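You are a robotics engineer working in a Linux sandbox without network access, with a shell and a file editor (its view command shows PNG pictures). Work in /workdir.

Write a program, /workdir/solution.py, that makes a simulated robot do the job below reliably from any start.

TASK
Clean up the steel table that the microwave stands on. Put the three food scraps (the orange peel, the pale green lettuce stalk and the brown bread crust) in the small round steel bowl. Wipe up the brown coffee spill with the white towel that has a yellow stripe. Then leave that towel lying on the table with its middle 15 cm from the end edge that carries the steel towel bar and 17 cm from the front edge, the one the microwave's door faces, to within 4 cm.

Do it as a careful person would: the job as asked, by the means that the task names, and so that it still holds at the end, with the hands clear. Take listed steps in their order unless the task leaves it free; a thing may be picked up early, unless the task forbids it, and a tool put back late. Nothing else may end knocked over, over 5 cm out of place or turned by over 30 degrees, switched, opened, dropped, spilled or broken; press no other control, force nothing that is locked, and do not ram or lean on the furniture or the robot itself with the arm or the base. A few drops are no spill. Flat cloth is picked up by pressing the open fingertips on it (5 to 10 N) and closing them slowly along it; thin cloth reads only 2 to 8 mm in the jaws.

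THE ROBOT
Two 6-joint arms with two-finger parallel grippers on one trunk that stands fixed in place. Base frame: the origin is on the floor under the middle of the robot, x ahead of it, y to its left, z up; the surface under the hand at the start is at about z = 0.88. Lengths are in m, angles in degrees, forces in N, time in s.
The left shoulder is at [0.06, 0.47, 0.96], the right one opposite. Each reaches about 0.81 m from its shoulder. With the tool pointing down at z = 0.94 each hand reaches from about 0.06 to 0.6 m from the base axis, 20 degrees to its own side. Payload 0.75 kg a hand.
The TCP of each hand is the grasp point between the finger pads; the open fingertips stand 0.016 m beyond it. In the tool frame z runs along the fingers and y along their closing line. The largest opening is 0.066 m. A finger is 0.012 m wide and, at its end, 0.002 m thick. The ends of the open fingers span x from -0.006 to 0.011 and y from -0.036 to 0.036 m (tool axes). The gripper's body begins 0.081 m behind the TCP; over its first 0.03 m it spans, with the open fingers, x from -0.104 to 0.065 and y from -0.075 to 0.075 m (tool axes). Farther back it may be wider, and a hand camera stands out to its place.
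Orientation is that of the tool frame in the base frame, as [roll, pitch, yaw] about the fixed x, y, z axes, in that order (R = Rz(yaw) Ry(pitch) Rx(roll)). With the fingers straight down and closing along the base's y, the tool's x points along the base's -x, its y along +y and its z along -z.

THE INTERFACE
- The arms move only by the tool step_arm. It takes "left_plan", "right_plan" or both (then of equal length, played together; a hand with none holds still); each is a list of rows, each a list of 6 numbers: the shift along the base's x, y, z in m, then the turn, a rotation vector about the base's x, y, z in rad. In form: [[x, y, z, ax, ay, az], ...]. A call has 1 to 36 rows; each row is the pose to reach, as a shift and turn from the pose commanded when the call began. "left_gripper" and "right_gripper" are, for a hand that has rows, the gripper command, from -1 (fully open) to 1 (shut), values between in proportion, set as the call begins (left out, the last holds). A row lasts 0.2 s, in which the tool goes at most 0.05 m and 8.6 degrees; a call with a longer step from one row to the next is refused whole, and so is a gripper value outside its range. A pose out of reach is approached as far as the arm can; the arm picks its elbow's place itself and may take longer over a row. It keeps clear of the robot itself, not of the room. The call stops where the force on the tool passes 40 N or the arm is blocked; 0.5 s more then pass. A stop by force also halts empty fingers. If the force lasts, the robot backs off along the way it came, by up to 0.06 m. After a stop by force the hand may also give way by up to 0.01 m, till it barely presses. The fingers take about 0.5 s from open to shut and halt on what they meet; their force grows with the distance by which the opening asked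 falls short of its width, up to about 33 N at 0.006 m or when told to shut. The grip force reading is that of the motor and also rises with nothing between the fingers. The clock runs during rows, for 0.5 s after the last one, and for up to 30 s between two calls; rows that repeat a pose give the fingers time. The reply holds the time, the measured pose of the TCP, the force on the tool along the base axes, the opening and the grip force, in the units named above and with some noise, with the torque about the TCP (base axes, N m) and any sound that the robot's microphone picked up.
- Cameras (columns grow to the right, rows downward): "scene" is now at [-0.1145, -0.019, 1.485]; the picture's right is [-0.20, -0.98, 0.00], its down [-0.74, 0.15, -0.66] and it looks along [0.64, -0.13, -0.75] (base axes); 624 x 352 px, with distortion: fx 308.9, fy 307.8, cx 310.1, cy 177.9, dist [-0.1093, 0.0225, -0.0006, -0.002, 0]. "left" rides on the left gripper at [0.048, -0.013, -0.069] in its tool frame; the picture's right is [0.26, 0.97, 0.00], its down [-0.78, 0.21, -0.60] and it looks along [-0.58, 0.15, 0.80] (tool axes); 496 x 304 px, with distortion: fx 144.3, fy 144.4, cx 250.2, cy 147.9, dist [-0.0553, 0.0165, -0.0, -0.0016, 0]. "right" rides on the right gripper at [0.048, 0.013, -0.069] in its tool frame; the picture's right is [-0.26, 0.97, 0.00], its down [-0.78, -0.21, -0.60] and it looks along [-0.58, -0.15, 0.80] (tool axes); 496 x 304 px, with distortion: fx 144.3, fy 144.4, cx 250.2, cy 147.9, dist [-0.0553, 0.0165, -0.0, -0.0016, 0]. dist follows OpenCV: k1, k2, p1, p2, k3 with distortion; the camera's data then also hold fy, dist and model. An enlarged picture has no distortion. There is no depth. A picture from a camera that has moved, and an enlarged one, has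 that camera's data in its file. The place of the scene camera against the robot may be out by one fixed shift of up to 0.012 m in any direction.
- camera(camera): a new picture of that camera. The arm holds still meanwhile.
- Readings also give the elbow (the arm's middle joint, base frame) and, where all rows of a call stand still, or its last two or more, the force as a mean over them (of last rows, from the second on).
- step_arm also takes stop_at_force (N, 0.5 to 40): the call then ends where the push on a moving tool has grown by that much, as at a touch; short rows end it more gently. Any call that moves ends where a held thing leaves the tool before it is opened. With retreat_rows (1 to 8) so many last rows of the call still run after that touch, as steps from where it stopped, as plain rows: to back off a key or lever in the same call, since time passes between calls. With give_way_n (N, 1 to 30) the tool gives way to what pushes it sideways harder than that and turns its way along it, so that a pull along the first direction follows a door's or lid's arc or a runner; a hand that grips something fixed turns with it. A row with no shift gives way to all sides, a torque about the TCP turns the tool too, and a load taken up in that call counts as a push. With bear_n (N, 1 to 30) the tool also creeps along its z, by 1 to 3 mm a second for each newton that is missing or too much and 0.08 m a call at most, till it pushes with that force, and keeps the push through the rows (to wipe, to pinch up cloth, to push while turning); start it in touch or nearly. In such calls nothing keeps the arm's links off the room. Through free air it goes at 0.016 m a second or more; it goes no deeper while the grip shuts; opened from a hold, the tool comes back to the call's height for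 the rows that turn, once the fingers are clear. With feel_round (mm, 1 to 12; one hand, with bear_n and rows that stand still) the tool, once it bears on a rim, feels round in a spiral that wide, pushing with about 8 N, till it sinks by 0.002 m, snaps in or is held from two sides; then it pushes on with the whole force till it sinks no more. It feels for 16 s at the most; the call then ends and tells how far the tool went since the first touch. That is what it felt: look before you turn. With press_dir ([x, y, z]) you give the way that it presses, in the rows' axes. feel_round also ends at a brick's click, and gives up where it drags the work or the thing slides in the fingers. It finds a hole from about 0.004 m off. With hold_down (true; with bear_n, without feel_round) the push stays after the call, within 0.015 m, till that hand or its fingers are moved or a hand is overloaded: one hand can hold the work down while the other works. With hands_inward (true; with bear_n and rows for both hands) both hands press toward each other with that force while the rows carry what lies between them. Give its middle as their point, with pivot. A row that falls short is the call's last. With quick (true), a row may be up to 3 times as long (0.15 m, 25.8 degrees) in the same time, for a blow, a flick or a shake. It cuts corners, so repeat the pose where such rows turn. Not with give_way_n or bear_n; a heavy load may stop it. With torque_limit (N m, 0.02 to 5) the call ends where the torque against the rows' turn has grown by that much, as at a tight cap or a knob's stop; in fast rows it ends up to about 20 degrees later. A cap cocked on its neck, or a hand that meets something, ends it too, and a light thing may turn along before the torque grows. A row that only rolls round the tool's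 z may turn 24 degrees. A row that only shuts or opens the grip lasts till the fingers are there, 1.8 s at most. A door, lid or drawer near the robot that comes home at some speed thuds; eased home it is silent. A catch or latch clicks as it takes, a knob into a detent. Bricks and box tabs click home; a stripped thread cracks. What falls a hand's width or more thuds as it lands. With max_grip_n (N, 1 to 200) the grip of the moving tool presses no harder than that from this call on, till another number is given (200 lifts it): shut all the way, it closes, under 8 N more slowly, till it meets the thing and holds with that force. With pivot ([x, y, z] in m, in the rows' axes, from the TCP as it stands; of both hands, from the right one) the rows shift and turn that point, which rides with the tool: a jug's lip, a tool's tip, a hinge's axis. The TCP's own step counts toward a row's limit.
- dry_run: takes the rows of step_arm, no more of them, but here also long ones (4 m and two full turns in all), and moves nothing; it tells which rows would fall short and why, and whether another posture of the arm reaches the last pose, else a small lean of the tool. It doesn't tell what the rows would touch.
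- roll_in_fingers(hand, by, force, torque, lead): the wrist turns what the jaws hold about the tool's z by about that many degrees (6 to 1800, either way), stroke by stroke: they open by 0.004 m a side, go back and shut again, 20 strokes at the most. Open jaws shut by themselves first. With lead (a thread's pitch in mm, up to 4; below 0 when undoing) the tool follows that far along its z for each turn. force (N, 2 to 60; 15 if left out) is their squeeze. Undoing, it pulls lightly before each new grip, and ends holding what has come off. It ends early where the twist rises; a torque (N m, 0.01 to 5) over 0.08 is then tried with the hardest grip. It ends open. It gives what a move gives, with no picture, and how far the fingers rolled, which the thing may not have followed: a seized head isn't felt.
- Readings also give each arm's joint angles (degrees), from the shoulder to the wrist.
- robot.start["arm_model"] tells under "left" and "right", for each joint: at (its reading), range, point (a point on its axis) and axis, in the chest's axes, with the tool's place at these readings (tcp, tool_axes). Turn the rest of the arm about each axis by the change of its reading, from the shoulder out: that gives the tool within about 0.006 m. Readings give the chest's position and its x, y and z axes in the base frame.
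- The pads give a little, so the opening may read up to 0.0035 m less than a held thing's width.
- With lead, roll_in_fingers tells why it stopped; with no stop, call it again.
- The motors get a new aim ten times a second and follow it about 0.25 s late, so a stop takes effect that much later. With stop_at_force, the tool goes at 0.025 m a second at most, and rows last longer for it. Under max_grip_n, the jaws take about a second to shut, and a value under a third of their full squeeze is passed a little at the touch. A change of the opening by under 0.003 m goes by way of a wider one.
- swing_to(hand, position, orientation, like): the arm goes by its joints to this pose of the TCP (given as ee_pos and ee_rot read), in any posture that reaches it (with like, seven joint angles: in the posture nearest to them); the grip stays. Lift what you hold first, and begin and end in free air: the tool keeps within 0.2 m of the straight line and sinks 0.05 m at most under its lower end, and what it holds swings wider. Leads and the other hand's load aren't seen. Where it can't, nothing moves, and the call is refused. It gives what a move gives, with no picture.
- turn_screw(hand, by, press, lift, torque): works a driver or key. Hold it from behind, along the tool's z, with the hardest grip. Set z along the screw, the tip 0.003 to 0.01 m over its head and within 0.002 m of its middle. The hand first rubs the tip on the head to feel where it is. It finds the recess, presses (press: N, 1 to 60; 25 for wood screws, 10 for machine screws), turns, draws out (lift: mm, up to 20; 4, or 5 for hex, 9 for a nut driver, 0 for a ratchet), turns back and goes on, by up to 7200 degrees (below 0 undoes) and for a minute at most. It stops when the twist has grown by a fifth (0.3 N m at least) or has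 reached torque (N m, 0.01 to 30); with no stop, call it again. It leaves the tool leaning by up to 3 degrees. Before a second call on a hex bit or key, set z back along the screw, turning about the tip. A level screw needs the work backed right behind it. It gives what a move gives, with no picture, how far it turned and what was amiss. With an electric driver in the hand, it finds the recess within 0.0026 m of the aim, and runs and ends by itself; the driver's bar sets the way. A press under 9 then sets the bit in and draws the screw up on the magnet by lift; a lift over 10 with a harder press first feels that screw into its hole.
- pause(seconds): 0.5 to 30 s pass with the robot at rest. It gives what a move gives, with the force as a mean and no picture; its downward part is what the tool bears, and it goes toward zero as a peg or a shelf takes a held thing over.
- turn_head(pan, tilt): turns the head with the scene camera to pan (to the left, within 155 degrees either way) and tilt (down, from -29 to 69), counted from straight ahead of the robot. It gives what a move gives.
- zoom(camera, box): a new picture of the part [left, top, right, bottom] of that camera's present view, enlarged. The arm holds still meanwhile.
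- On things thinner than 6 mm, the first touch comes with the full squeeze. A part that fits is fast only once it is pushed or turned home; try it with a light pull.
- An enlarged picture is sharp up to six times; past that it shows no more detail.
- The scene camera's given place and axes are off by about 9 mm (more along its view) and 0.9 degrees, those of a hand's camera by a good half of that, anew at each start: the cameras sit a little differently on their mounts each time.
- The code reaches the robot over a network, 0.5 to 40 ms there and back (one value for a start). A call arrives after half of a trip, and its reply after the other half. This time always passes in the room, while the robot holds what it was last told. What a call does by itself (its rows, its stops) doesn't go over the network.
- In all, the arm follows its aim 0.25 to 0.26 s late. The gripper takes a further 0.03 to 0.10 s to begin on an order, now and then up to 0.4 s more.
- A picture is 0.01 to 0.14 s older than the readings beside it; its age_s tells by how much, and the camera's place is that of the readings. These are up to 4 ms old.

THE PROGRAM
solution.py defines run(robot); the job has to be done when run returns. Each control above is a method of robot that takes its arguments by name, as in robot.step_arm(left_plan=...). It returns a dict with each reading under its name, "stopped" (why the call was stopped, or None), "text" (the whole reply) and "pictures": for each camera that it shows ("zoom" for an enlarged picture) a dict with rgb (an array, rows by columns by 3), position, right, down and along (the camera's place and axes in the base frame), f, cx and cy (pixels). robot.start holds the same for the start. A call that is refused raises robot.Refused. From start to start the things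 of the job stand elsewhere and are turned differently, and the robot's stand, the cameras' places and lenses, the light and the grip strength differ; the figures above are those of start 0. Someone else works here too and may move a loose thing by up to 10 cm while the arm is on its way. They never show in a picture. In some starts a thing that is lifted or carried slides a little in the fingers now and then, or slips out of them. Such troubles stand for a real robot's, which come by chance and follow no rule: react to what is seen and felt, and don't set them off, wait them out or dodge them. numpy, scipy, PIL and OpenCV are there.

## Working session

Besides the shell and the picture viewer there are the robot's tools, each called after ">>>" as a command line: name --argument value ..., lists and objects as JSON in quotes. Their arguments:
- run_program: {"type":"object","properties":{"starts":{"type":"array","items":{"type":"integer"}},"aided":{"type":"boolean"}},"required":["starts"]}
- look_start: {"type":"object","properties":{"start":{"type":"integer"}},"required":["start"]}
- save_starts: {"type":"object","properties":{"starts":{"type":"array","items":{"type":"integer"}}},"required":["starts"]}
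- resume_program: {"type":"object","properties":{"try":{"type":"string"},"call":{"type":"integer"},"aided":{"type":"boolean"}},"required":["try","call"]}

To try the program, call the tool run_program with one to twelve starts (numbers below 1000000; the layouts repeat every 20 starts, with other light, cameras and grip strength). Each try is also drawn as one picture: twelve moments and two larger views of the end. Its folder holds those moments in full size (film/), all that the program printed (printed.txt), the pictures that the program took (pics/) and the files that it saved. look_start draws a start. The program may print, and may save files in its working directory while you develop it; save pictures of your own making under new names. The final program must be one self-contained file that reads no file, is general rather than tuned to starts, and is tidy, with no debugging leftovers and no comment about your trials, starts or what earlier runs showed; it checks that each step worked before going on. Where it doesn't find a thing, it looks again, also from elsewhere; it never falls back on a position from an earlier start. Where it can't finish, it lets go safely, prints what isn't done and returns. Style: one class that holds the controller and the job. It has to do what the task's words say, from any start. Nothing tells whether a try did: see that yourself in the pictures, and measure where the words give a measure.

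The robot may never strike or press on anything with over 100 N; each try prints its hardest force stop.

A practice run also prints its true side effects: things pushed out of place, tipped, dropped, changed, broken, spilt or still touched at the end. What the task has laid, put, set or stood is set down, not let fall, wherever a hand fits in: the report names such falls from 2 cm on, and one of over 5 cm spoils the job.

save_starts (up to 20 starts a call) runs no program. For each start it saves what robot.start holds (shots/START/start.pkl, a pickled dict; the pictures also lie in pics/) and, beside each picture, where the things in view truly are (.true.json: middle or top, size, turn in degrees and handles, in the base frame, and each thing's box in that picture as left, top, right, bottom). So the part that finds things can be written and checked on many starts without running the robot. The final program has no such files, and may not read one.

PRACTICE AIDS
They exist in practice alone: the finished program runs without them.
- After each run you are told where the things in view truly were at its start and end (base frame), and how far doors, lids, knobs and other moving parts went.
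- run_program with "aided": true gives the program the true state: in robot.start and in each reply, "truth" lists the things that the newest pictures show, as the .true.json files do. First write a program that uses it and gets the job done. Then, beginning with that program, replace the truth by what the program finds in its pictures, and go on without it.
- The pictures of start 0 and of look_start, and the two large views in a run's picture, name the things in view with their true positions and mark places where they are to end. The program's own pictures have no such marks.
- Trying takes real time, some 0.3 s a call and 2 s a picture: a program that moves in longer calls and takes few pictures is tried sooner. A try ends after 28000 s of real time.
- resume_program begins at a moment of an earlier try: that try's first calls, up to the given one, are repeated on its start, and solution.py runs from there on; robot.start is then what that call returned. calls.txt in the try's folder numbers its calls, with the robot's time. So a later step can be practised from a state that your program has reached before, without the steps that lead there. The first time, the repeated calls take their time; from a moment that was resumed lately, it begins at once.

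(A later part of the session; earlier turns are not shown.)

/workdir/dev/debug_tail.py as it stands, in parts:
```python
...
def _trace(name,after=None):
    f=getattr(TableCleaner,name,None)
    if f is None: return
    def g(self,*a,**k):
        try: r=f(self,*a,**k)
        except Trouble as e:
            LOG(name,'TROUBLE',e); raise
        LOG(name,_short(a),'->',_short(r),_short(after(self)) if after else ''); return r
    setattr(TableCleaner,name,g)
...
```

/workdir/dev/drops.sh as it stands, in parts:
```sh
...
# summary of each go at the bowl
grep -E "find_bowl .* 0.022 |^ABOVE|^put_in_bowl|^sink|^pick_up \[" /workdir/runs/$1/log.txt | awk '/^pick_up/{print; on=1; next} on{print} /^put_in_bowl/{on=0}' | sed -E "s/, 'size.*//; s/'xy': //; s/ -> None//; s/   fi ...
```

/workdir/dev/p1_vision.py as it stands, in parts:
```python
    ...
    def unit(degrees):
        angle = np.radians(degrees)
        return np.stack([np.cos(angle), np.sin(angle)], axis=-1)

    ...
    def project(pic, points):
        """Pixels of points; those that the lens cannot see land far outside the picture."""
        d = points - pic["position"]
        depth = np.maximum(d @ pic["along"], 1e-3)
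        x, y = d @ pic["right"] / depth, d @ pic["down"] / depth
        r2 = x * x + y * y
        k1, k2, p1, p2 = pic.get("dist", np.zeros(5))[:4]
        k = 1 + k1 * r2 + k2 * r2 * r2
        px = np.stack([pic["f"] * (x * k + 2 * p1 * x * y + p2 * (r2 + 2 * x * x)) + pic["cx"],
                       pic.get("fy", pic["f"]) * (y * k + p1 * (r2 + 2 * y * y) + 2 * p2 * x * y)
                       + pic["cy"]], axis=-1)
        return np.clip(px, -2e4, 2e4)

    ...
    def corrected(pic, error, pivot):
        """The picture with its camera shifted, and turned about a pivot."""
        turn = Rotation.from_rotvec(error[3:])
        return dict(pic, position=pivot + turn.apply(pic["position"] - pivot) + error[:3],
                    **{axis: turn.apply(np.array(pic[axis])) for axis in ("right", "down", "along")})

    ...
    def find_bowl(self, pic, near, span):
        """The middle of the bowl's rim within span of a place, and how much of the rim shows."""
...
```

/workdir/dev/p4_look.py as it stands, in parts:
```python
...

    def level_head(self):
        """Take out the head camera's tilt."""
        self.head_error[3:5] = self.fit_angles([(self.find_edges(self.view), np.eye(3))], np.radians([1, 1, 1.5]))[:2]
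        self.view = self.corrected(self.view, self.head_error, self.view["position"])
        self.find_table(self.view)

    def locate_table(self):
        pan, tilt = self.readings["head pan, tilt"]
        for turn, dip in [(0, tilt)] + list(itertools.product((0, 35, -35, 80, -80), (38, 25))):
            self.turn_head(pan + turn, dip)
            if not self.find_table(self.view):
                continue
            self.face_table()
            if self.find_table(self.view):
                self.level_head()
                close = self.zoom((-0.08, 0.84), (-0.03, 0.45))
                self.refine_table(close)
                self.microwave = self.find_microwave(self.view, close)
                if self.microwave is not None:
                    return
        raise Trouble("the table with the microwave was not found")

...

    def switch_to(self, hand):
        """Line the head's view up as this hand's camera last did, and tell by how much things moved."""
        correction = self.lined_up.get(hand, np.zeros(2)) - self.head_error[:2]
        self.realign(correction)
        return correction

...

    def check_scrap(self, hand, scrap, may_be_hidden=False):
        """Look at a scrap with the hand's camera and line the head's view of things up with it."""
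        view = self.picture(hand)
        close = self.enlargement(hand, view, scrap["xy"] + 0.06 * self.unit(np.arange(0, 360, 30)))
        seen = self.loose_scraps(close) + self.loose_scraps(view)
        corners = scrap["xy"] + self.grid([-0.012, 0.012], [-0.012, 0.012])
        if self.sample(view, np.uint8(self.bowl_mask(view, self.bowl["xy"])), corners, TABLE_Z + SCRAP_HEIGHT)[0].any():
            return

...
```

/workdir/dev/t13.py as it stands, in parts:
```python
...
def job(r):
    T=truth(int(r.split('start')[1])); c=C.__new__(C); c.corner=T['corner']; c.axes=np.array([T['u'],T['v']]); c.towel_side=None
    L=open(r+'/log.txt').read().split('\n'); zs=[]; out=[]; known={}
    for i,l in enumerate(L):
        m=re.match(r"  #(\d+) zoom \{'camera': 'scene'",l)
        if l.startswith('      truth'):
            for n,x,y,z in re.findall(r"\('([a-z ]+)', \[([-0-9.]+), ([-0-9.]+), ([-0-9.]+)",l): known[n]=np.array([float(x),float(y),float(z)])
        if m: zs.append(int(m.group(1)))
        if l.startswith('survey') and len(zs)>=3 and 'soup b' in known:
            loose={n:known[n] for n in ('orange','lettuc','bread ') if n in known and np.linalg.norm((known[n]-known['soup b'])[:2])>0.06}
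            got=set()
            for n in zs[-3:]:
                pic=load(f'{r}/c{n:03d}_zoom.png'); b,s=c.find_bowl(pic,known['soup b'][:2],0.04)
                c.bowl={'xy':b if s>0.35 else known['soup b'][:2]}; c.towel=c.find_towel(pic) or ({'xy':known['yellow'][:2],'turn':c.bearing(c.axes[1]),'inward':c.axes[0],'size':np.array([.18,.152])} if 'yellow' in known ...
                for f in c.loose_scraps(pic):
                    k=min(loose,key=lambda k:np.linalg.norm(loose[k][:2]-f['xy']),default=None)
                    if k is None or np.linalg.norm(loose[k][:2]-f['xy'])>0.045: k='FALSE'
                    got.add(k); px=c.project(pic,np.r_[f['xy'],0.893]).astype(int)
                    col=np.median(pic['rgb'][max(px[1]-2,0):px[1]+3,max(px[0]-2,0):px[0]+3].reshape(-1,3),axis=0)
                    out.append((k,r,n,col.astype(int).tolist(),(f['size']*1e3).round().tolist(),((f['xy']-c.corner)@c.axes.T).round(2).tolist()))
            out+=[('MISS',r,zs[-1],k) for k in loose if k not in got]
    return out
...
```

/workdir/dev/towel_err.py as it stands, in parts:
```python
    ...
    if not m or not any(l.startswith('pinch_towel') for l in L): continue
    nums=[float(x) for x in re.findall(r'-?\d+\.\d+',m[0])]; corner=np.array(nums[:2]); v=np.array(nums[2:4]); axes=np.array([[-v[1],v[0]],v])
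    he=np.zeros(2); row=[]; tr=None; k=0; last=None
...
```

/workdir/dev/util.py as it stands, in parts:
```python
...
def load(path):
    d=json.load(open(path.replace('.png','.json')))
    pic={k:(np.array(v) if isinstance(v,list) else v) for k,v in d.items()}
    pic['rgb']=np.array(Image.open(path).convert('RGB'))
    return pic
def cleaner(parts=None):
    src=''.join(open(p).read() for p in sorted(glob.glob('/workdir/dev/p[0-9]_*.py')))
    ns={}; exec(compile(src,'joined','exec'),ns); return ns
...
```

```bash
cd /workdir; cat > dev/t9.py <<'E'
import sys,re; sys.path.insert(0,'dev')
from util import *
ns=cleaner(); C=ns['TableCleaner']
c=C.__new__(C)
good=[];bad=[]
for r in sorted(glob.glob('runs/02[378]_start*')):
    L=open(r+'/log.txt').read().split('\n'); he=np.zeros(6); fresh=False
    for i,l in enumerate(L):
        if l.startswith('locate_table'):
            nums=[float(x) for x in re.findall(r'-?\d+\.\d+',l)]; c.corner=np.array(nums[:2]); v=np.array(nums[2:4]); c.axes=np.array([[-v[1],v[0]],v])
        if l.startswith('level_head'): he[3:]=np.radians(eval(l[l.rindex('['):]))
        if l.startswith('check_scrap') and 'TROUBLE' not in l: he[:2]=eval(l[l.rindex('['):])
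        if l.startswith('switch_to'): he[:2]+=eval(l[l.rindex('['):])
        if l.startswith('survey'): fresh=True
        m=re.search(r'find_bowl \[([-0-9.]+), ([-0-9.]+)\] (0.12|0.022) ',l)
        if m:
            if fresh: b=np.array([float(m.group(1)),float(m.group(2))]); fresh=False
            j=i
            while 'zoom {' not in L[j]: j-=1
            n=int(re.search(r'#(\d+)',L[j]).group(1)); pic=load(f'{r}/c{n:03d}_zoom.png'); pic=c.corrected(pic,he,pic['position'])
            good.append((c.find_bowl(pic,b,0.005)[1],r[5:],n))
            bad+=[c.find_bowl(pic,b+d*c.unit(a),0.005)[1] for d in (0.035,0.06,0.09) for a in range(0,360,60)]
g=np.array([x[0] for x in good]); bad=np.array(bad)
print(len(g),np.percentile(g,[0,2,5,20,50]).round(2),np.percentile(bad,[50,80,90,95,99,100]).round(2))
print([(round(a,2),b,n) for a,b,n in sorted(good)[:14]])
for t in (0.1,0.13,0.15,0.18,0.2,0.25): print(t,(g<t).mean().round(3),(bad>t).mean().round(3))
E
python3 dev/t9.py; sed -n 1,400p runs/028_start308/log.txt | grep -B12 -E "^check_(scrap|towel) TROUBLE" | grep -E "^survey|TROUBLE|truth|^find_towel|^travel" | sed -E "s/, 'size': \[[0-9., ]*\], 'whole': (True|False)//g; s/ -> None//; s/'xy': //g; s/'turn': //g; s/, \('(oil|hot|dip|soup)[^)]*\)//g" | uniq | cut -c1-200
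```

```text
158 [0.14 0.22 0.28 0.33 0.45] [0.03 0.13 0.19 0.24 0.35 0.46]
[(np.float64(0.14), '023_start138', 110), (np.float64(0.17), '023_start138', 114), (np.float64(0.2), '027_start219', 119), (np.float64(0.22), '027_start219', 159), (np.float64(0.23), '028_start305', 208), (np.float64(0.25), '023_start138', 112), (np.float64(0.27), '028_start304', 133), (np.float64(0.27), '028_start301', 165), (np.float64(0.28), '028_start301', 128), (np.float64(0.28), '028_start301', 169), (np.float64(0.28), '028_start305', 193), (np.float64(0.28), '028_start301', 73), (np.float64(0.28), '023_start138', 148), (np.float64(0.28), '028_start301', 124)]
0.1 0.0 0.266
0.13 0.0 0.193
0.15 0.006 0.16
0.18 0.013 0.116
0.2 0.013 0.089
0.25 0.032 0.045
survey ['fn'] -> [{[0.4628, -0.1003], 144.9108}, {[0.381, -0.2302], 12.1538}] [{[0.2849, -0.0371]}, {[0.3279, -0.393], 177.7834, 'size': [0.18, 0.152]}, [{[0.4628, -0.1003], 144.9108}, {[0.381, -0.230
travel ['right', [0.3489, -0.2541, 1.02, 36.7296, 0.0]] 
      truth [('orange', [0.404, -0.235, 0.887], -167.0), ('lettuc', [0.309, -0.296, 0.888], -7.0), ('bread ', [0.482, -0.102, 0.889], -34.0), ('yellow', [0.348, -0.397, 0.884], None)]
check_scrap TROUBLE a scrap is no longer where it was
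travel ['right', [0.2868, -0.2904, 0.961, 79.2409, 0.0], {[0.2868, -0.2904], 79.2409}] 
      truth [('orange', [0.313, -0.023, 0.898], -113.0), ('lettuc', [0.309, -0.296, 0.888], -7.0), ('bread ', [0.482, -0.102, 0.889], -34.0), ('yellow', [0.348, -0.397, 0.884], None)]
check_scrap TROUBLE a scrap is no longer where it was
survey ['fn'] -> [{[0.4795, -0.1035], 144.9034}] [{[0.3039, -0.0383]}, {[0.3449, -0.3964], 177.7583, 'size': [0.18, 0.152]}, [{[0.4795, -0.1035], 144.9034}]]
travel ['right', [0.4606, -0.1304, 0.9644, 54.9034, 36.0], {[0.4795, -0.1035], 144.9034}] 
      truth [('orange', [0.313, -0.023, 0.898], -113.0), ('lettuc', [0.309, -0.296, 0.888], -7.0), ('bread ', [0.466, -0.124, 0.889], -34.0), ('yellow', [0.348, -0.397, 0.884], None)]
      truth [('orange', [0.313, -0.023, 0.898], -113.0), ('lettuc', [0.309, -0.296, 0.888], -7.0), ('bread ', [0.448, -0.149, 0.889], -34.0), ('yellow', [0.348, -0.397, 0.884], None)]
check_scrap TROUBLE a scrap is no longer where it was
```

```bash
cd /workdir; grep -B9 -E "^check_towel TROUBLE" runs/028_start308/log.txt | grep -v truth | cut -c1-170 | head -12; n=$(grep -B9 -E "^check_towel TROUBLE" runs/028_start308/log.txt | grep -oE "#[0-9]+ camera" | head -1 | tr -dc 0-9); python3 - $n <<'E'
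import cv2, numpy as np, sys
n=int(sys.argv[1]); r='runs/028_start308/'
cv2.imwrite('/tmp/v.png',np.hstack([cv2.resize(cv2.imread(r+f),(496,304)) for f in [f'c{n:03d}_right.png',f'c{n+1:03d}_zoom.png']]))
E
```

```text
  #214 t354.1 r n23 d[ 202.  251. -191.]  [0.3416, -0.4518, 0.9895] [-177.0, 13.3, -163.8] F [10.7, 1.0, 3.1] w 0.0661 0.0  
travel ['right', [0.3475, -0.4441, 0.9934, 10.887, 16.0], {'xy': [0.3813, -0.3918], 'turn': -169.113, 'size': [0.18, 0.152]}, 0.012] -> None 
  #215 camera {'camera': 'right'}
calibrate ['right', 'pic', [0.3429, -0.4466, 0.9901, 10.5326, 14.0828]] -> None {'left': [0.2, -5.3, 2.2, -2.4], 'right': [0.1, 1.7, -0.4, 4.7]}
  #216 zoom {'camera': 'right', 'box': [172, 0, 441, 158]}
find_stripe ['pic'] -> [0.172, [0.3675, -0.4516], [-0.9725, -0.2329], [0.2329, -0.9725]] 
find_towel ['pic'] -> {'xy': [0.3514, -0.3845], 'turn': -166.5336, 'size': [0.18, 0.152]} 
check_towel TROUBLE the towel is no longer where it was
--
  #222 t366.0 r n23 d[ 198.  250. -186.]  [0.3413, -0.4528, 0.9865] [-177.4, 13.4, -163.7] F [10.8, 1.6, 3.7] w 0.0661 0.2  
travel ['right', [0.3475, -0.4442, 0.9934, 10.8418, 16.0], {'xy': [0.3813, -0.3919], 'turn': -169.1582, 'size': [0.18, 0.152]}, 0.012] -> None 
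  #223 camera {'camera': 'right'}
```

View /tmp/v.png

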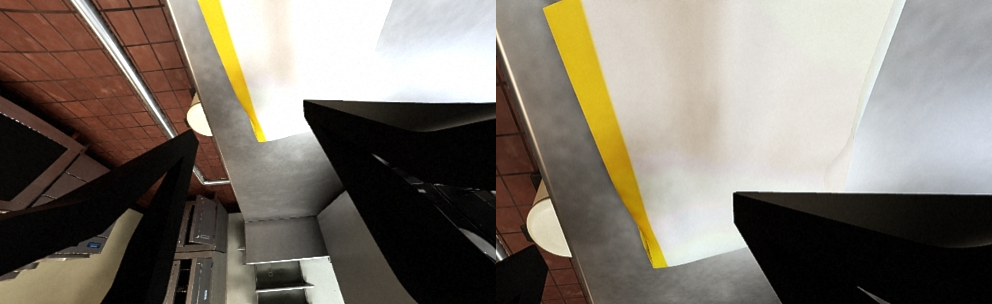

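```bash
cd /workdir && wc -l dev/p*.py && cat dev/build.sh && cat dev/p0_head.py dev/p4_look.py
```

```text
   73 dev/p0_head.py
  356 dev/p1_vision.py
  301 dev/p2_plan.py
  160 dev/p3_motion.py
  223 dev/p4_look.py
  189 dev/p5_scraps.py
  104 dev/p6_towel.py
   60 dev/p7_job.py
   44 dev/pnp.py
 1510 total
#!/bin/bash
cd /workdir; cat dev/p[0-9]_*.py > solution.py
if [ "$1" != final ]; then cat dev/debug_tail.py >> solution.py; [ -n "$1" ] && cat $1 >> solution.py; fi
python3 -m py_compile solution.py && wc -l solution.py
"""Clean the microwave's table: scraps into the bowl, wipe up the spill, lay the towel down."""
import itertools

import cv2
import numpy as np
from scipy.spatial.transform import Rotation

# Places on the table are (u, v): u from the end edge with the towel bar, v from the front edge.
# A hand's pose is (x, y, z, heading, lean): the fingers lean toward the heading, in degrees,
# and close across it.
TABLE_Z = 0.88
TABLE_SIZE = (0.84, 0.76)
# The table's edges are rounded, so that its flat top, from which u and v count, ends a little inside them.
TOWEL_GOAL = np.array([0.15, 0.17]) - [0.008, 0.002]
TOWEL_SIZE = np.array([0.18, 0.152])
TOWEL_HEIGHT, STRIPE_TO_MIDDLE = 0.005, 0.069
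BOWL_RADIUS, BOWL_HEIGHT = 0.069, 0.051
SCRAP_COUNT, SCRAP_HEIGHT = 3, 0.016
DISPLAY_Z = 1.11
# Body, handle and dial of the microwave: corners (u, v, z) of boxes, from its display.
MICROWAVE = np.array([[[-0.052, 0.0, 0.0], [0.44, 0.4, 1.18]],
                      [[0.074, -0.046, 0.94], [0.094, 0.0, 1.125]],
                      [[-0.022, -0.02, 1.015], [0.022, 0.0, 1.06]]])

HANDS = ("left", "right")
UPPER_ARM, FOREARM, WRIST_TO_TCP = 0.306, 0.3, 0.2
# Shoulder and elbow trail their aims, in degrees per metre of reach: by weight, and by friction.
SAG_FROM, SAG, FRICTION_LAG = np.array([0.35, 0.42]), np.array([1.3, 4.5]), np.array([1.9, 1.3])
# How far the hand yields to a newton from below, per square metre of reach.
YIELD = 0.0067
# How far the joints' readings may be off, from the base to the wrist.
OFFSET_SPREAD = np.radians([0.7, 0.1, 0.1, 3.0, 3.0, 3.0])
FULL_OPENING, RIM_OPENING, LIGHT_GRIP = 0.066, 0.042, 15
PINCH_TRIES = ((8, 0), (10, -1.5), (10, 1.5), (10, -3), (10, 3))  # push in N, roll in degrees
UP, DOWN = np.array([0.0, 0.0, 1.0, 0.0, 0.0]), [0.0, 0.0, -1.0]
HOVER, CARRY_Z, SEARCH_Z, PARK_Z, PARK_RADIUS = 0.035, 0.975, 1.02, 1.17, 0.25
# Balls (x, y, z, radius) in tool axes that fill one shut finger and the gripper's body.
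FINGER = np.array([[-0.004, 0.002, 0.014, 0.002], [0.009, 0.002, 0.014, 0.002],
                   [-0.003, 0.004, 0.0, 0.004], [0.007, 0.004, 0.0, 0.004],
                   [0.002, 0.008, -0.018, 0.008], [0.002, 0.011, -0.038, 0.011],
                   [0.002, 0.015, -0.06, 0.015]])
BODY = np.array([[x, y, -0.098, 0.019] for x in (-0.017, 0.017) for y in (-0.058, -0.02, 0.02, 0.058)]
                + [[0.054, 0.0, -0.078, 0.014], [-0.087, 0.0, -0.115, 0.03], [-0.05, 0.0, -0.13, 0.03],
                   [0.0, 0.0, -0.145, 0.04], [0.0, 0.0, -0.2, 0.04]])
CAMERA_BALL = 8


class Trouble(Exception):
    """A step did not work."""


class TableCleaner:
    """Sees, plans, moves and does the job."""

    def __init__(self, robot):
        self.robot = robot
        self.readings = robot.start
        chest = np.array(robot.start["chest position"])
        self.shoulder = {hand: chest + robot.start["arm_model"][hand]["point"][1] for hand in HANDS}
        self.opening = dict.fromkeys(HANDS, FULL_OPENING)
        self.load = dict.fromkeys(HANDS)
        self.parked = dict.fromkeys(HANDS, False)
        self.lead = {hand: np.zeros(2) for hand in HANDS}
        self.trend = {hand: np.zeros(2) for hand in HANDS}
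        self.offsets = {hand: np.zeros(6) for hand in HANDS}
        self.edges = {hand: [] for hand in HANDS}
        self.head_error = np.zeros(6)
        self.corner = self.axes = self.microwave = self.view = None
        self.bowl = self.bowl_home = self.towel = self.towel_side = self.spill = None
        self.scraps, self.in_bowl, self.failed_grasps, self.disputed = [], [], [], []
        self.lined_up = {}
        self.wanted_reach, self.wanted_room, self.delivered, self.failed_pinches = 0.045, 0.03, 0, 0


    # ------------------------------------------------------------------ looking

    def picture(self, camera, box=None):
        """A picture or an enlargement with the camera's true place, as far as that is known."""
        if box is None:
            pic = self.robot.camera(camera=camera)["pictures"][camera]
        else:
            pic = self.robot.zoom(camera=camera, box=box)["pictures"]["zoom"]
        if camera == "scene":
            return self.corrected(pic, self.head_error, pic["position"])
        if box is None:
            self.calibrate(camera, pic, self.pose(camera))
        return self.corrected(pic, self.misreading(camera, self.pose(camera)), self.reading(camera, "ee_pos"))

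    def calibrate(self, hand, pic, pose):
        """Work out the joints' offsets from all that the hand's camera has shown so far."""
        self.edges[hand].append((self.find_edges(pic, hand), self.jacobian(hand, pose)[:, 3:]))
        if sum(len(edges) for edges, _ in self.edges[hand]) > 20:
            self.offsets[hand] = self.fit_angles(self.edges[hand], OFFSET_SPREAD)

    def enlargement(self, camera, view, places):
        """An enlargement, exposed for itself, of the part of a camera's view that shows these places."""
        corners = self.project(view, self.at_height(places, TABLE_Z))
        size = np.array(view["rgb"].shape[1::-1])
        low = np.clip(corners.min(axis=0), 0, size - 40)
        high = np.clip(corners.max(axis=0), low + 30, size)
        return self.picture(camera, [int(value) for value in (*low, *high)])

    def zoom(self, us, vs):
        return self.enlargement("scene", self.view, self.to_base(self.grid(us, vs).reshape(-1, 2)))

    def turn_head(self, pan, tilt):
        self.head_error[3:] = 0
        self.readings = self.robot.turn_head(pan=float(np.clip(pan, -150, 150)), tilt=float(np.clip(tilt, 0, 68)))
        self.view = self.picture("scene")

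    def face_table(self):
        toward = self.at_height(self.to_base([0.35, 0.27]), TABLE_Z) - self.view["position"]
        self.turn_head(self.bearing(toward), np.degrees(np.arctan2(-toward[2], np.linalg.norm(toward[:2]))))

    def level_head(self):
        """Take out the head camera's tilt."""
        self.head_error[3:5] = self.fit_angles([(self.find_edges(self.view), np.eye(3))], np.radians([1, 1, 1.5]))[:2]
        self.view = self.corrected(self.view, self.head_error, self.view["position"])
        self.find_table(self.view)

    def locate_table(self):
        pan, tilt = self.readings["head pan, tilt"]
        for turn, dip in [(0, tilt)] + list(itertools.product((0, 35, -35, 80, -80), (38, 25))):
            self.turn_head(pan + turn, dip)
            if not self.find_table(self.view):
                continue
            self.face_table()
            if self.find_table(self.view):
                self.level_head()
                close = self.zoom((-0.08, 0.84), (-0.03, 0.45))
                self.refine_table(close)
                self.microwave = self.find_microwave(self.view, close)
                if self.microwave is not None:
                    return
        raise Trouble("the table with the microwave was not found")

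    def get_ready(self):
        """Move the arms out of the way, find the table, and calibrate the arms by its edges."""
        first_poses = {hand: self.pose(hand) for hand in HANDS}
        for hand in HANDS:
            self.insist(self.park, hand)
        self.locate_table()
        for hand in HANDS:
            self.calibrate(hand, self.robot.start["pictures"][hand], first_poses[hand])
            self.picture(hand)

    def realign(self, correction):
        """Shift all that the head has seen, so that it agrees with a hand's camera."""
        self.head_error[:2] += correction
        self.corner = self.corner + correction
        self.view = dict(self.view, position=self.view["position"] + np.r_[correction, 0])
        for thing in (self.bowl, self.towel, *self.scraps):
            if thing is not None:
                thing["xy"] = thing["xy"] + correction

    def switch_to(self, hand):
        """Line the head's view up as this hand's camera last did, and tell by how much things moved."""
        correction = self.lined_up.get(hand, np.zeros(2)) - self.head_error[:2]
        self.realign(correction)
        return correction

    def loose_scraps(self, pic):
        """Scraps that the picture shows outside the bowl, leaving out the towel's stripe and glare on its cloth."""
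        scraps = self.find_scraps(pic, self.bowl is not None and self.bowl_mask(pic, self.bowl["xy"]))
        if self.towel is None:
            return scraps
        stripe = {"xy": self.towel["xy"] - STRIPE_TO_MIDDLE * self.towel["inward"], "turn": self.towel["turn"],
                  "size": np.array([TOWEL_SIZE[0], 0.016])}
        return [scrap for scrap in scraps if self.slab_gap(self.at_height([scrap["xy"]], TABLE_Z), 0,
                                                           self.towel if scrap["whitish"] else stripe, 0.01) > 0.008]

    def notice(self, pics):
        """Add the things that these pictures show, the closest view first, to those that are known."""
        for pic in pics:
            self.towel = self.towel or self.find_towel(pic)
            if self.spill is None:
                self.spill = self.find_spill(pic)
        if self.bowl is None:
            place, score = self.find_bowl(pics[-1], self.to_base([0.42, 0.25]), 0.48)
            self.bowl = {"xy": place} if score > 0.4 else None
        sightings, self.scraps = self.scraps + [scrap for pic in pics for scrap in self.loose_scraps(pic)], []
        for scrap in sorted(sightings, key=lambda scrap: 0 if scrap["whole"] else 1 / scrap["size"].prod()):
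            if all(np.linalg.norm(scrap["xy"] - other["xy"]) > 0.028 for other in self.scraps):
                self.scraps.append(scrap)

    def look_from(self, hand, pose):
        self.switch_to(hand)
        self.travel(hand, pose, tolerance=0.015)
        self.notice([self.picture(hand)])

    def survey(self, enough):
        """With the arms out of the way, find the things anew; where that is not enough, look from elsewhere."""
        for hand in HANDS:
            self.insist(self.park, hand)
        self.bowl, self.towel, self.scraps = None, None, []
        self.notice([self.zoom((-0.02, 0.44), (-0.02, 0.4)), self.zoom((0.34, 0.8), (-0.02, 0.36)),
                     self.zoom((-0.08, 0.84), (-0.03, 0.45))])
        if not enough():
            self.notice([self.picture("scene")])
        for hand in HANDS:
            for spot in self.to_base([[0.15, 0.3], [0.15, 0.1], [0.3, 0.15], [0.45, 0.17], [0.6, 0.17], [0.75, 0.17]]):
                pose = None if enough() else self.plan_look(hand, spot)
                if pose is not None:
                    self.attempt(self.look_from, hand, pose)
            self.insist(self.park, hand)
        return enough()

    def doubts(self, thing):
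        """How often a thing has been missed at this very place."""
        return sum(np.linalg.norm(self.to_table(thing["xy"]) - place) < 0.008 for place in self.disputed)

    def dispute(self, thing, name):
        """Take a thing to have been moved, unless the head has seen it there again and again."""
        if self.doubts(thing) < 2:
            self.disputed.append(self.to_table(thing["xy"]))
            raise Trouble(f"{name} is no longer where it was")

    def check_scrap(self, hand, scrap, may_be_hidden=False):
        """Look at a scrap with the hand's camera and line the head's view of things up with it."""
        view = self.picture(hand)
        close = self.enlargement(hand, view, scrap["xy"] + 0.06 * self.unit(np.arange(0, 360, 30)))
        seen = self.loose_scraps(close) + self.loose_scraps(view)
        corners = scrap["xy"] + self.grid([-0.012, 0.012], [-0.012, 0.012])
        if self.sample(view, np.uint8(self.bowl_mask(view, self.bowl["xy"])), corners, TABLE_Z + SCRAP_HEIGHT)[0].any():
            return

        def believable(miss):
            shared = any(np.linalg.norm(known["xy"] + miss - other["xy"]) < 0.01
                         for known in self.scraps if known is not scrap for other in seen)
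            return np.linalg.norm(miss) < (0.05 if shared or self.doubts(scrap) else 0.016 if scrap["whole"] else 0.025)

        matches = [other for other in seen if believable(other["xy"] - scrap["xy"])]
        if not matches:
            if not may_be_hidden or any(np.linalg.norm(other["xy"] - scrap["xy"]) < 0.04 for other in seen):
                self.dispute(scrap, "a scrap")
            return
        match = min(matches, key=lambda other: np.linalg.norm(other["xy"] - scrap["xy"]) + 0.02 * (not other["whole"])
                    + 0.03 * abs(np.log(other["size"].prod() / scrap["size"].prod())))
        share = match["size"].prod() / scrap["size"].prod()
        if share > 1.25 and not scrap["whole"]:
            scrap.update(match)
            return
        self.realign(match["xy"] - scrap["xy"])
        self.lined_up[hand] = self.head_error[:2].copy()
        if match["whole"] and share > 0.7:
            square = scrap["size"][0] < 1.25 * scrap["size"][1]
            scrap["turn"] += self.wrap(match["turn"] - scrap["turn"], 90 if square else 180)

    def check_bowl(self):
        """Look past the hand whether the bowl still stands where it stood; tell if it has not even been nudged."""
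        u, v = self.to_table(self.bowl["xy"])
        pic = self.zoom((u - 0.13, u + 0.13), (v - 0.11, v + 0.18))
        place, score = self.find_bowl(pic, self.bowl["xy"], 0.022)
        moved = np.linalg.norm(place - self.bowl["xy"])
        if score < (0.15 if moved < 0.005 else 0.27):
            self.dispute(self.bowl, "the bowl")
        elif moved > 0.008:
            self.bowl["xy"] = place
            return False
        return True

    def check_towel(self, hand):
        """Look whether the hand's camera shows the towel where the head saw it."""
        view = self.picture(hand)
        close = self.enlargement(hand, view, self.towel["xy"] + 0.14 * self.unit(np.arange(0, 360, 30)))
        seen = self.find_towel(close) or self.find_towel(view)
        if seen is None or np.linalg.norm(seen["xy"] - self.towel["xy"]) > 0.03:
            self.dispute(self.towel, "the towel")

    def tints(self):
        """A grid of (u, v) around the spill, how brown the table looks there, and where it lies bare."""
        low, high = self.spill.min(axis=0) - 0.07, self.spill.max(axis=0) + [0.07, 0.12]
        cells = self.grid(*[np.arange(first, last, 0.003) for first, last in zip(low, high)])
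        pic, places = self.zoom(*zip(low, high)), self.to_base(cells)
        red, _, blue = cv2.split(self.smoothed(pic, 2) + 10)
        tint, bare = self.sample(pic, np.log(red / blue), places, TABLE_Z)
        points = self.at_height(places, TABLE_Z)[..., None, :]
        bare &= self.on_table(places, 0.015) & (self.furniture_gap(points, 0) > 0.04)
        for thing in (self.towel, *self.scraps):
            bare &= self.slab_gap(points, 0, thing, SCRAP_HEIGHT) > 0.018
        return cells, tint, bare

    def clean_tints(self):
        """How the table around the spill would look if it were clean."""
        cells, tint, bare = self.tints()
        spill = cv2.fillConvexPoly(np.zeros(tint.shape, np.uint8), np.int32((self.spill - cells[0, 0]) / 0.003), 1)
        bare &= cv2.dilate(spill, np.ones((9, 9))) == 0
        total, weight = (cv2.GaussianBlur(np.float32(values), (0, 0), 8) for values in (tint * bare, bare))
        return np.where(bare, tint, total / (weight + 1e-9))

    def find_stain(self, clean):
        """The (u, v) of all that looks browner than the clean table, if it is more than a few drops."""
        cells, tint, bare = self.tints()
        excess = tint - clean
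        stains = self.blobs(self.opened(bare & (excess - np.percentile(excess[bare], 35) > 0.06)), 25)
        return cells[np.any(stains, axis=0)] if stains else None
```

```bash
cd /workdir && cat dev/p5_scraps.py
```

```text
    # ------------------------------------------------------------------ the scraps

    def choose_scrap(self):
        """The scrap that is safest to take next, the hand for it, and whether that hand can get it into the bowl."""
        options = []
        for scrap, (hand, other) in itertools.product(self.scraps, (HANDS, HANDS[::-1])):
            cost, pose, _ = self.plan_grasp(hand, scrap)
            if np.isinf(cost):
                continue
            load = self.load_shape(scrap, pose)
            direct = self.plan_drop(hand, load)[0]
            options.append((cost + direct, scrap, hand, True))
            if direct > 12:
                detour = 10 + self.plan_drop(other, load)[0] + self.plan_relay(hand, other, scrap)[0]
                options.append((cost + detour, scrap, hand, False))
        cost, *choice = min(options, key=lambda option: option[0], default=(np.inf,))
        if np.isinf(cost):
            raise Trouble("no hand can get a scrap to the bowl")
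        return choice

    def holds(self, hand):
        return self.reading(hand, "grip_width") > 0.008 and self.reading(hand, "grip_force") > 1

    def grip(self, hand, width):
        """Close lightly on a scrap of this width, easing off the table where that holds the fingers back."""
        reach = np.linalg.norm(self.pose(hand)[:2] - self.shoulder[hand][:2])
        for allowed in (4, -2):
            push = np.clip(self.reading(hand, "contact_force")[2] - allowed, 0, 15)
            self.play(hand, np.array([[0, 0, push * YIELD * reach ** 2, 0, 0, 0]]))
            self.set_opening(hand, 0, rows=6, max_grip_n=LIGHT_GRIP)
            if self.reading(hand, "grip_width") < width + 0.003:
                break
        if not self.holds(hand):
            raise Trouble("the fingers closed on nothing")
        self.opening[hand] = float(self.reading(hand, "grip_width"))

    def grasp_for(self, hand, scrap, earlier=None):
        _, pose, opening = self.plan_grasp(hand, scrap, earlier)
        if pose is None:
            raise Trouble("the scrap is out of reach")
        return pose, opening

    def line_up(self, hand, scrap):
        """Look at a scrap from well clear of things, if the hand is new to the job or the head sees too little."""
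        self.switch_to(hand)
        self.set_opening(hand, FULL_OPENING)
        lookout = None if hand in self.lined_up and scrap["whole"] else self.plan_look(hand, scrap["xy"])
        if lookout is not None:
            self.travel(hand, lookout, tolerance=0.015)
            self.check_scrap(hand, scrap)

    def pick_up(self, hand, scrap):
        """Line up on a scrap by the hand's camera, feel for the table, grip lightly and lift."""
        self.line_up(hand, scrap)
        pose, opening = self.grasp_for(hand, scrap)
        for _ in range(3):
            earlier = pose
            self.travel(hand, self.backed_off(pose), scrap)
            self.check_scrap(hand, scrap)
            pose, opening = self.grasp_for(hand, scrap, earlier)
            if np.linalg.norm(pose[:2] - earlier[:2]) < 0.02 and np.abs(pose[3:] - earlier[3:]).max() < 15:
                break
        self.failed_grasps.append((hand, pose))
        if opening != self.opening[hand]:
            self.set_opening(hand, opening)
        self.follow(hand, [pose + HOVER * UP], 0.012)
        self.settle(hand, pose + HOVER * UP, 0.007)
        before = scrap["xy"]
        self.check_scrap(hand, scrap, may_be_hidden=True)
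        pose[:2] += scrap["xy"] - before
        self.settle(hand, pose + HOVER * UP, 0.006)
        if self.sink(hand, pose) > 0.009:
            raise Trouble("the fingers touched something above the table")
        self.grip(hand, scrap["size"][int(abs(self.wrap(pose[3] - scrap["turn"], 180)) < 45)])
        self.load[hand] = {"shape": self.load_shape(scrap, pose), "from": pose}
        self.scraps = [other for other in self.scraps if other is not scrap]
        self.rise(hand, 0.022)
        self.follow(hand, [self.backed_off(pose)], 0.015)
        self.check_hold(hand)
        self.failed_grasps.pop()

    def check_hold(self, hand):
        if not self.holds(hand):
            raise Trouble("the scrap slipped out of the fingers")

    def let_go(self, hand, room):
        self.set_opening(hand, self.reading(hand, "grip_width") + room, rows=3)
        self.load[hand] = None

    def set_down(self, hand, pose):
        """Lay the scrap in the hand on the table."""
        self.travel(hand, self.backed_off(pose))
        self.follow(hand, [pose + HOVER * UP], 0.015)
        self.check_hold(hand)
        self.sink(hand, pose)
        self.let_go(hand, 0.02)
        self.rise(hand, 0.025)
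        self.follow(hand, [self.backed_off(pose)], 0.02)

    def put_in_bowl(self, hand):
        """Carry the scrap in the hand over the bowl and let it down where there is room below the rim."""
        shape, pose = self.load[hand]["shape"], None
        for _ in range(5):
            cost, pose = self.plan_drop(hand, shape, pose)
            if np.isinf(cost):
                raise Trouble("the bowl is out of reach")
            above = np.r_[pose[:2], CARRY_Z, pose[3:]]
            self.travel(hand, above + np.r_[-0.05 * self.unit(pose[3]), 0.005, 0, 0], tolerance=0.01)
            self.check_hold(hand)
            if not self.check_bowl():
                continue
            self.follow(hand, [above], 0.015)
            self.settle(hand, above, 0.007)
            self.check_hold(hand)
            self.sink(hand, pose - 0.005 * UP)
            self.check_hold(hand)
            points = self.balls(self.pose(hand), shape)[0] - np.r_[self.bowl["xy"], 0]
            inside = points[0, 2] < TABLE_Z + BOWL_HEIGHT - 0.003
            if inside:
                self.let_go(hand, 0.012)
                self.delivered += 1
            self.in_bowl.append(points - [0, 0, 0.003 if inside else SCRAP_HEIGHT])
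            self.rise(hand, CARRY_Z + 0.015 - self.pose(hand)[2])
            if inside:
                return
            pose = None
        raise Trouble("the scrap found no room in the bowl")

    def carry(self, hand, scrap, direct):
        """Take a scrap to the bowl, or to where the other hand can reach it."""
        self.pick_up(hand, scrap)
        if direct:
            self.put_in_bowl(hand)
        else:
            self.set_down(hand, self.plan_relay(hand, HANDS[hand == "left"])[1])

    def slide_bowl(self, hand, shift):
        """Take the bowl by its rim and slide it this far."""
        self.switch_to(hand)
        if self.scraps:
            self.line_up(hand, self.scraps[0])
        cost, pose = self.plan_rim_hold(hand, shift)
        if np.isinf(cost):
            raise Trouble("there is no room to slide the bowl")
        self.set_opening(hand, RIM_OPENING)
        self.travel(hand, pose + 0.05 * UP, tolerance=0.007)
        if not self.check_bowl():
            raise Trouble("the bowl is no longer where it was")
        if self.bowl_home is None:
            self.bowl_home = self.to_table(self.bowl["xy"])
        if self.sink(hand, pose) > 0.008:
            raise Trouble("the fingers touched something above the rim")
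        self.set_opening(hand, 0, rows=6, max_grip_n=LIGHT_GRIP)
        goal = self.pose(hand) + np.r_[shift, 0.003, 0, 0]
        try:
            self.follow(hand, [goal], 0.01)
            self.settle(hand, goal, 0.008)
        finally:
            self.bowl["xy"] = self.bowl["xy"] + shift
            self.set_opening(hand, RIM_OPENING, rows=4)
            self.rise(hand, 0.05)

    def clear_scraps(self):
        for _ in range(24):
            if not self.survey(lambda: self.bowl and (self.scraps or self.delivered >= SCRAP_COUNT)):
                raise Trouble("the bowl or a scrap was not found")
            if not self.scraps:
                return
            room = self.plan_room()
            if room is not None:
                self.attempt(self.slide_bowl, *room)
            else:
                scrap, hand, direct = self.choose_scrap()
                self.attempt(self.carry, hand, scrap, direct)
        raise Trouble("a scrap is still on the table")

    def return_bowl(self):
        """Slide the bowl back if it had to make room."""
        if self.bowl_home is None:
            return
        for tolerance in (0.015, 0.02, 0.025, 0.03, 0.035):
            if not self.survey(lambda: self.bowl):
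                raise Trouble("the bowl was not found")
            shift = self.to_base(self.bowl_home) - self.bowl["xy"]
            if np.linalg.norm(shift) < tolerance:
                return
            self.attempt(self.slide_bowl, min(HANDS, key=lambda hand: self.plan_rim_hold(hand, shift)[0]), shift)
        raise Trouble("the bowl could not be slid back")
```

```bash
cd /workdir && cat dev/p6_towel.py dev/p7_job.py
```

```text
    # ------------------------------------------------------------------ the towel

    def touch_towel(self, hand, pose):
        """Look at the towel from above, then set the open fingertips on its middle."""
        self.set_opening(hand, FULL_OPENING, max_grip_n=200)
        over_stripe = -0.045 * self.towel["inward"] - 0.04 * self.unit(pose[3])
        self.travel(hand, pose + np.r_[over_stripe, 0.09, 0, 0], self.towel, 0.012)
        self.check_towel(hand)
        self.follow(hand, [pose + HOVER * UP], 0.02)
        self.settle(hand, pose + HOVER * UP, 0.008)
        self.sink(hand, pose)

    def pinch_towel(self, hand):
        """Press the fingertips on the towel and close them slowly along it."""
        push, roll = PINCH_TRIES[self.failed_pinches % len(PINCH_TRIES)]
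        if roll:
            self.play(hand, np.r_[0, 0, 0, np.radians(roll) * self.unit(self.pose(hand)[3]), 0][None])
        self.failed_pinches += 1
        self.set_opening(hand, FULL_OPENING, rows=10, bear_n=push, press_dir=DOWN)
        for opening in (0.05, 0.033, 0.016, 0, 0):
            self.set_opening(hand, opening, rows=3, bear_n=push, press_dir=DOWN)
        self.check_pinch(hand)
        self.failed_pinches -= 1

    def check_pinch(self, hand):
        if not 0.0015 < self.reading(hand, "grip_width") < 0.025:
            raise Trouble("the towel is not between the fingers")

    def towel_stays(self, hand):
        """Raise the hand a little, and tell whether a camera shows that the towel does not come along."""
        u, v = self.to_table(self.pose(hand))

        def stripes():
            pics = self.zoom((u - 0.16, u + 0.16), (v - 0.15, v + 0.25)), self.picture(hand)
            return [self.find_stripe(pic) for pic in pics]

        before = stripes()
        self.rise(hand, 0.05)
        return any(low and high and np.linalg.norm(low[1] - high[1]) < 0.008 for low, high in zip(before, stripes()))

    def release_towel(self, hand):
        """Open the fingers where they rest, which spreads the fold out again, and shake off what clings to them."""
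        self.set_opening(hand, FULL_OPENING, rows=5)
        self.rise(hand, TABLE_Z + 0.08 - self.pose(hand)[2])
        for _ in range(3):
            self.set_opening(hand, 0, rows=3)
            self.set_opening(hand, FULL_OPENING, rows=3)
            if self.towel_stays(hand):
                return
            self.shift(hand, [0, 0, TABLE_Z + 0.09 - self.pose(hand)[2]])

    def slide_towel(self, hand, pose, path):
        """Pinch the towel, slide its middle along a path of (u, v) under light pressure, and let go."""
        pose = pose + np.r_[self.switch_to(hand), 0, 0, 0]
        square = pose[3] - self.wrap(self.towel["turn"] - self.bearing(self.axes[1]), 90)
        self.touch_towel(hand, pose)
        try:
            self.pinch_towel(hand)
            offset = self.pose(hand)[:2] - self.towel["xy"]
            for places in np.array_split(self.to_base(path) + offset, max(len(path) // 2, 1)):
                height = self.pose(hand)[2]
                self.follow(hand, [np.r_[xy, height, square, pose[4]] for xy in places], 0.016, led=False,
                            bear_n=5, press_dir=DOWN)
                self.check_pinch(hand)
        finally:
            self.release_towel(hand)

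    def wipe_path(self, stain):
        """Strokes to and fro over a stain, ending where the towel leaves the spill's place in view."""
        low, high = stain.min(axis=0), stain.max(axis=0)
        spread = max((high[0] - low[0]) / 2 - 0.02, 0.01)
        lanes = np.maximum((low[0] + high[0]) / 2 + spread * np.array([0, 1, -1, 0.5, -0.5, 1, -1, 0]), 0.09)
        near, far = max(low[1] - 0.045, 0.11), high[1] + 0.035
        aside = self.spill[:, 1].min() - 0.115
        if aside < 0.08:
            aside = self.spill[:, 1].max() + 0.115
        return np.array([[u, v] for u in lanes for v in (near, far)] + [[lanes[-1], near], [lanes[-1], aside]])

    def find_towel_again(self):
        if not self.survey(lambda: self.towel and self.spill is not None):
            raise Trouble("the towel or the spill was not found")

    def wipe_spill(self):
        self.find_towel_again()
        clean, stain = self.clean_tints(), self.spill
        for _ in range(5):
            path = self.wipe_path(stain)
            wiped = self.attempt(self.slide_towel, *self.plan_pinch(path), path)
            self.find_towel_again()
            if wiped:
                stain = self.find_stain(clean)
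            if stain is None:
                return
        raise Trouble("coffee is still on the table")

    def lay_towel(self):
        for tolerance in (0.012, 0.022, 0.025, 0.028, 0.031, 0.034):
            if not self.survey(lambda: self.towel):
                raise Trouble("the towel was not found")
            if np.linalg.norm(self.to_table(self.towel["xy"]) - TOWEL_GOAL) < tolerance:
                return
            self.attempt(self.slide_towel, *self.plan_pinch([TOWEL_GOAL]), [TOWEL_GOAL])
        raise Trouble("the towel is not in its place")

    # ------------------------------------------------------------------ the job

    def attempt(self, action, hand, *details):
        """Tell whether an action of a hand worked; if not, leave that hand empty and off the table."""
        try:
            action(hand, *details)
        except Trouble as trouble:
            print(f"Looking again, because {trouble}.")
            self.insist(self.free_hand, hand)
            return False
        return True

    def insist(self, action, hand):
        """Do something that the job cannot go on without; if it is stopped, try again from higher up."""
        for _ in range(2):
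            try:
                return action(hand)
            except Trouble as trouble:
                print(f"Trying again, because {trouble}.")
                self.play(hand, np.array([[0, 0, 0.012, 0, 0, 0], [0, 0, 0.024, 0, 0, 0]]))
        return action(hand)

    def free_hand(self, hand):
        """Put back the scrap that the hand still holds, open it and lift it off the table."""
        if self.load[hand] is not None and self.holds(hand):
            self.rise(hand, CARRY_Z - self.pose(hand)[2] if self.pose(hand)[2] > TABLE_Z + 0.025 else 0.02)
            self.set_down(hand, self.load[hand]["from"])
        if self.load[hand] is None and self.opening[hand] == 0:
            self.set_opening(hand, FULL_OPENING, rows=5)
        self.load[hand] = None
        self.rise(hand, TABLE_Z + 0.045 - self.pose(hand)[2])

    def withdraw(self):
        for hand in HANDS:
            for step in (self.free_hand, self.park):
                try:
                    self.insist(step, hand)
                except Trouble as trouble:
                    print(f"The {hand} hand is not clear, because {trouble}.")

    def run(self):
        steps = {"putting the scraps in the bowl": self.clear_scraps, "leaving the bowl in its place": self.return_bowl,
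                 "wiping up the spill": self.wipe_spill, "laying the towel in its place": self.lay_towel}
        try:
            self.get_ready()
        except Trouble as trouble:
            print(f"Not done: {', '.join(steps)}, because {trouble}.")
            return
        for name, step in steps.items():
            try:
                step()
                print(f"Done: {name}.")
            except Trouble as trouble:
                print(f"Not done: {name}, because {trouble}.")
            self.withdraw()


def run(robot):
    TableCleaner(robot).run()
```

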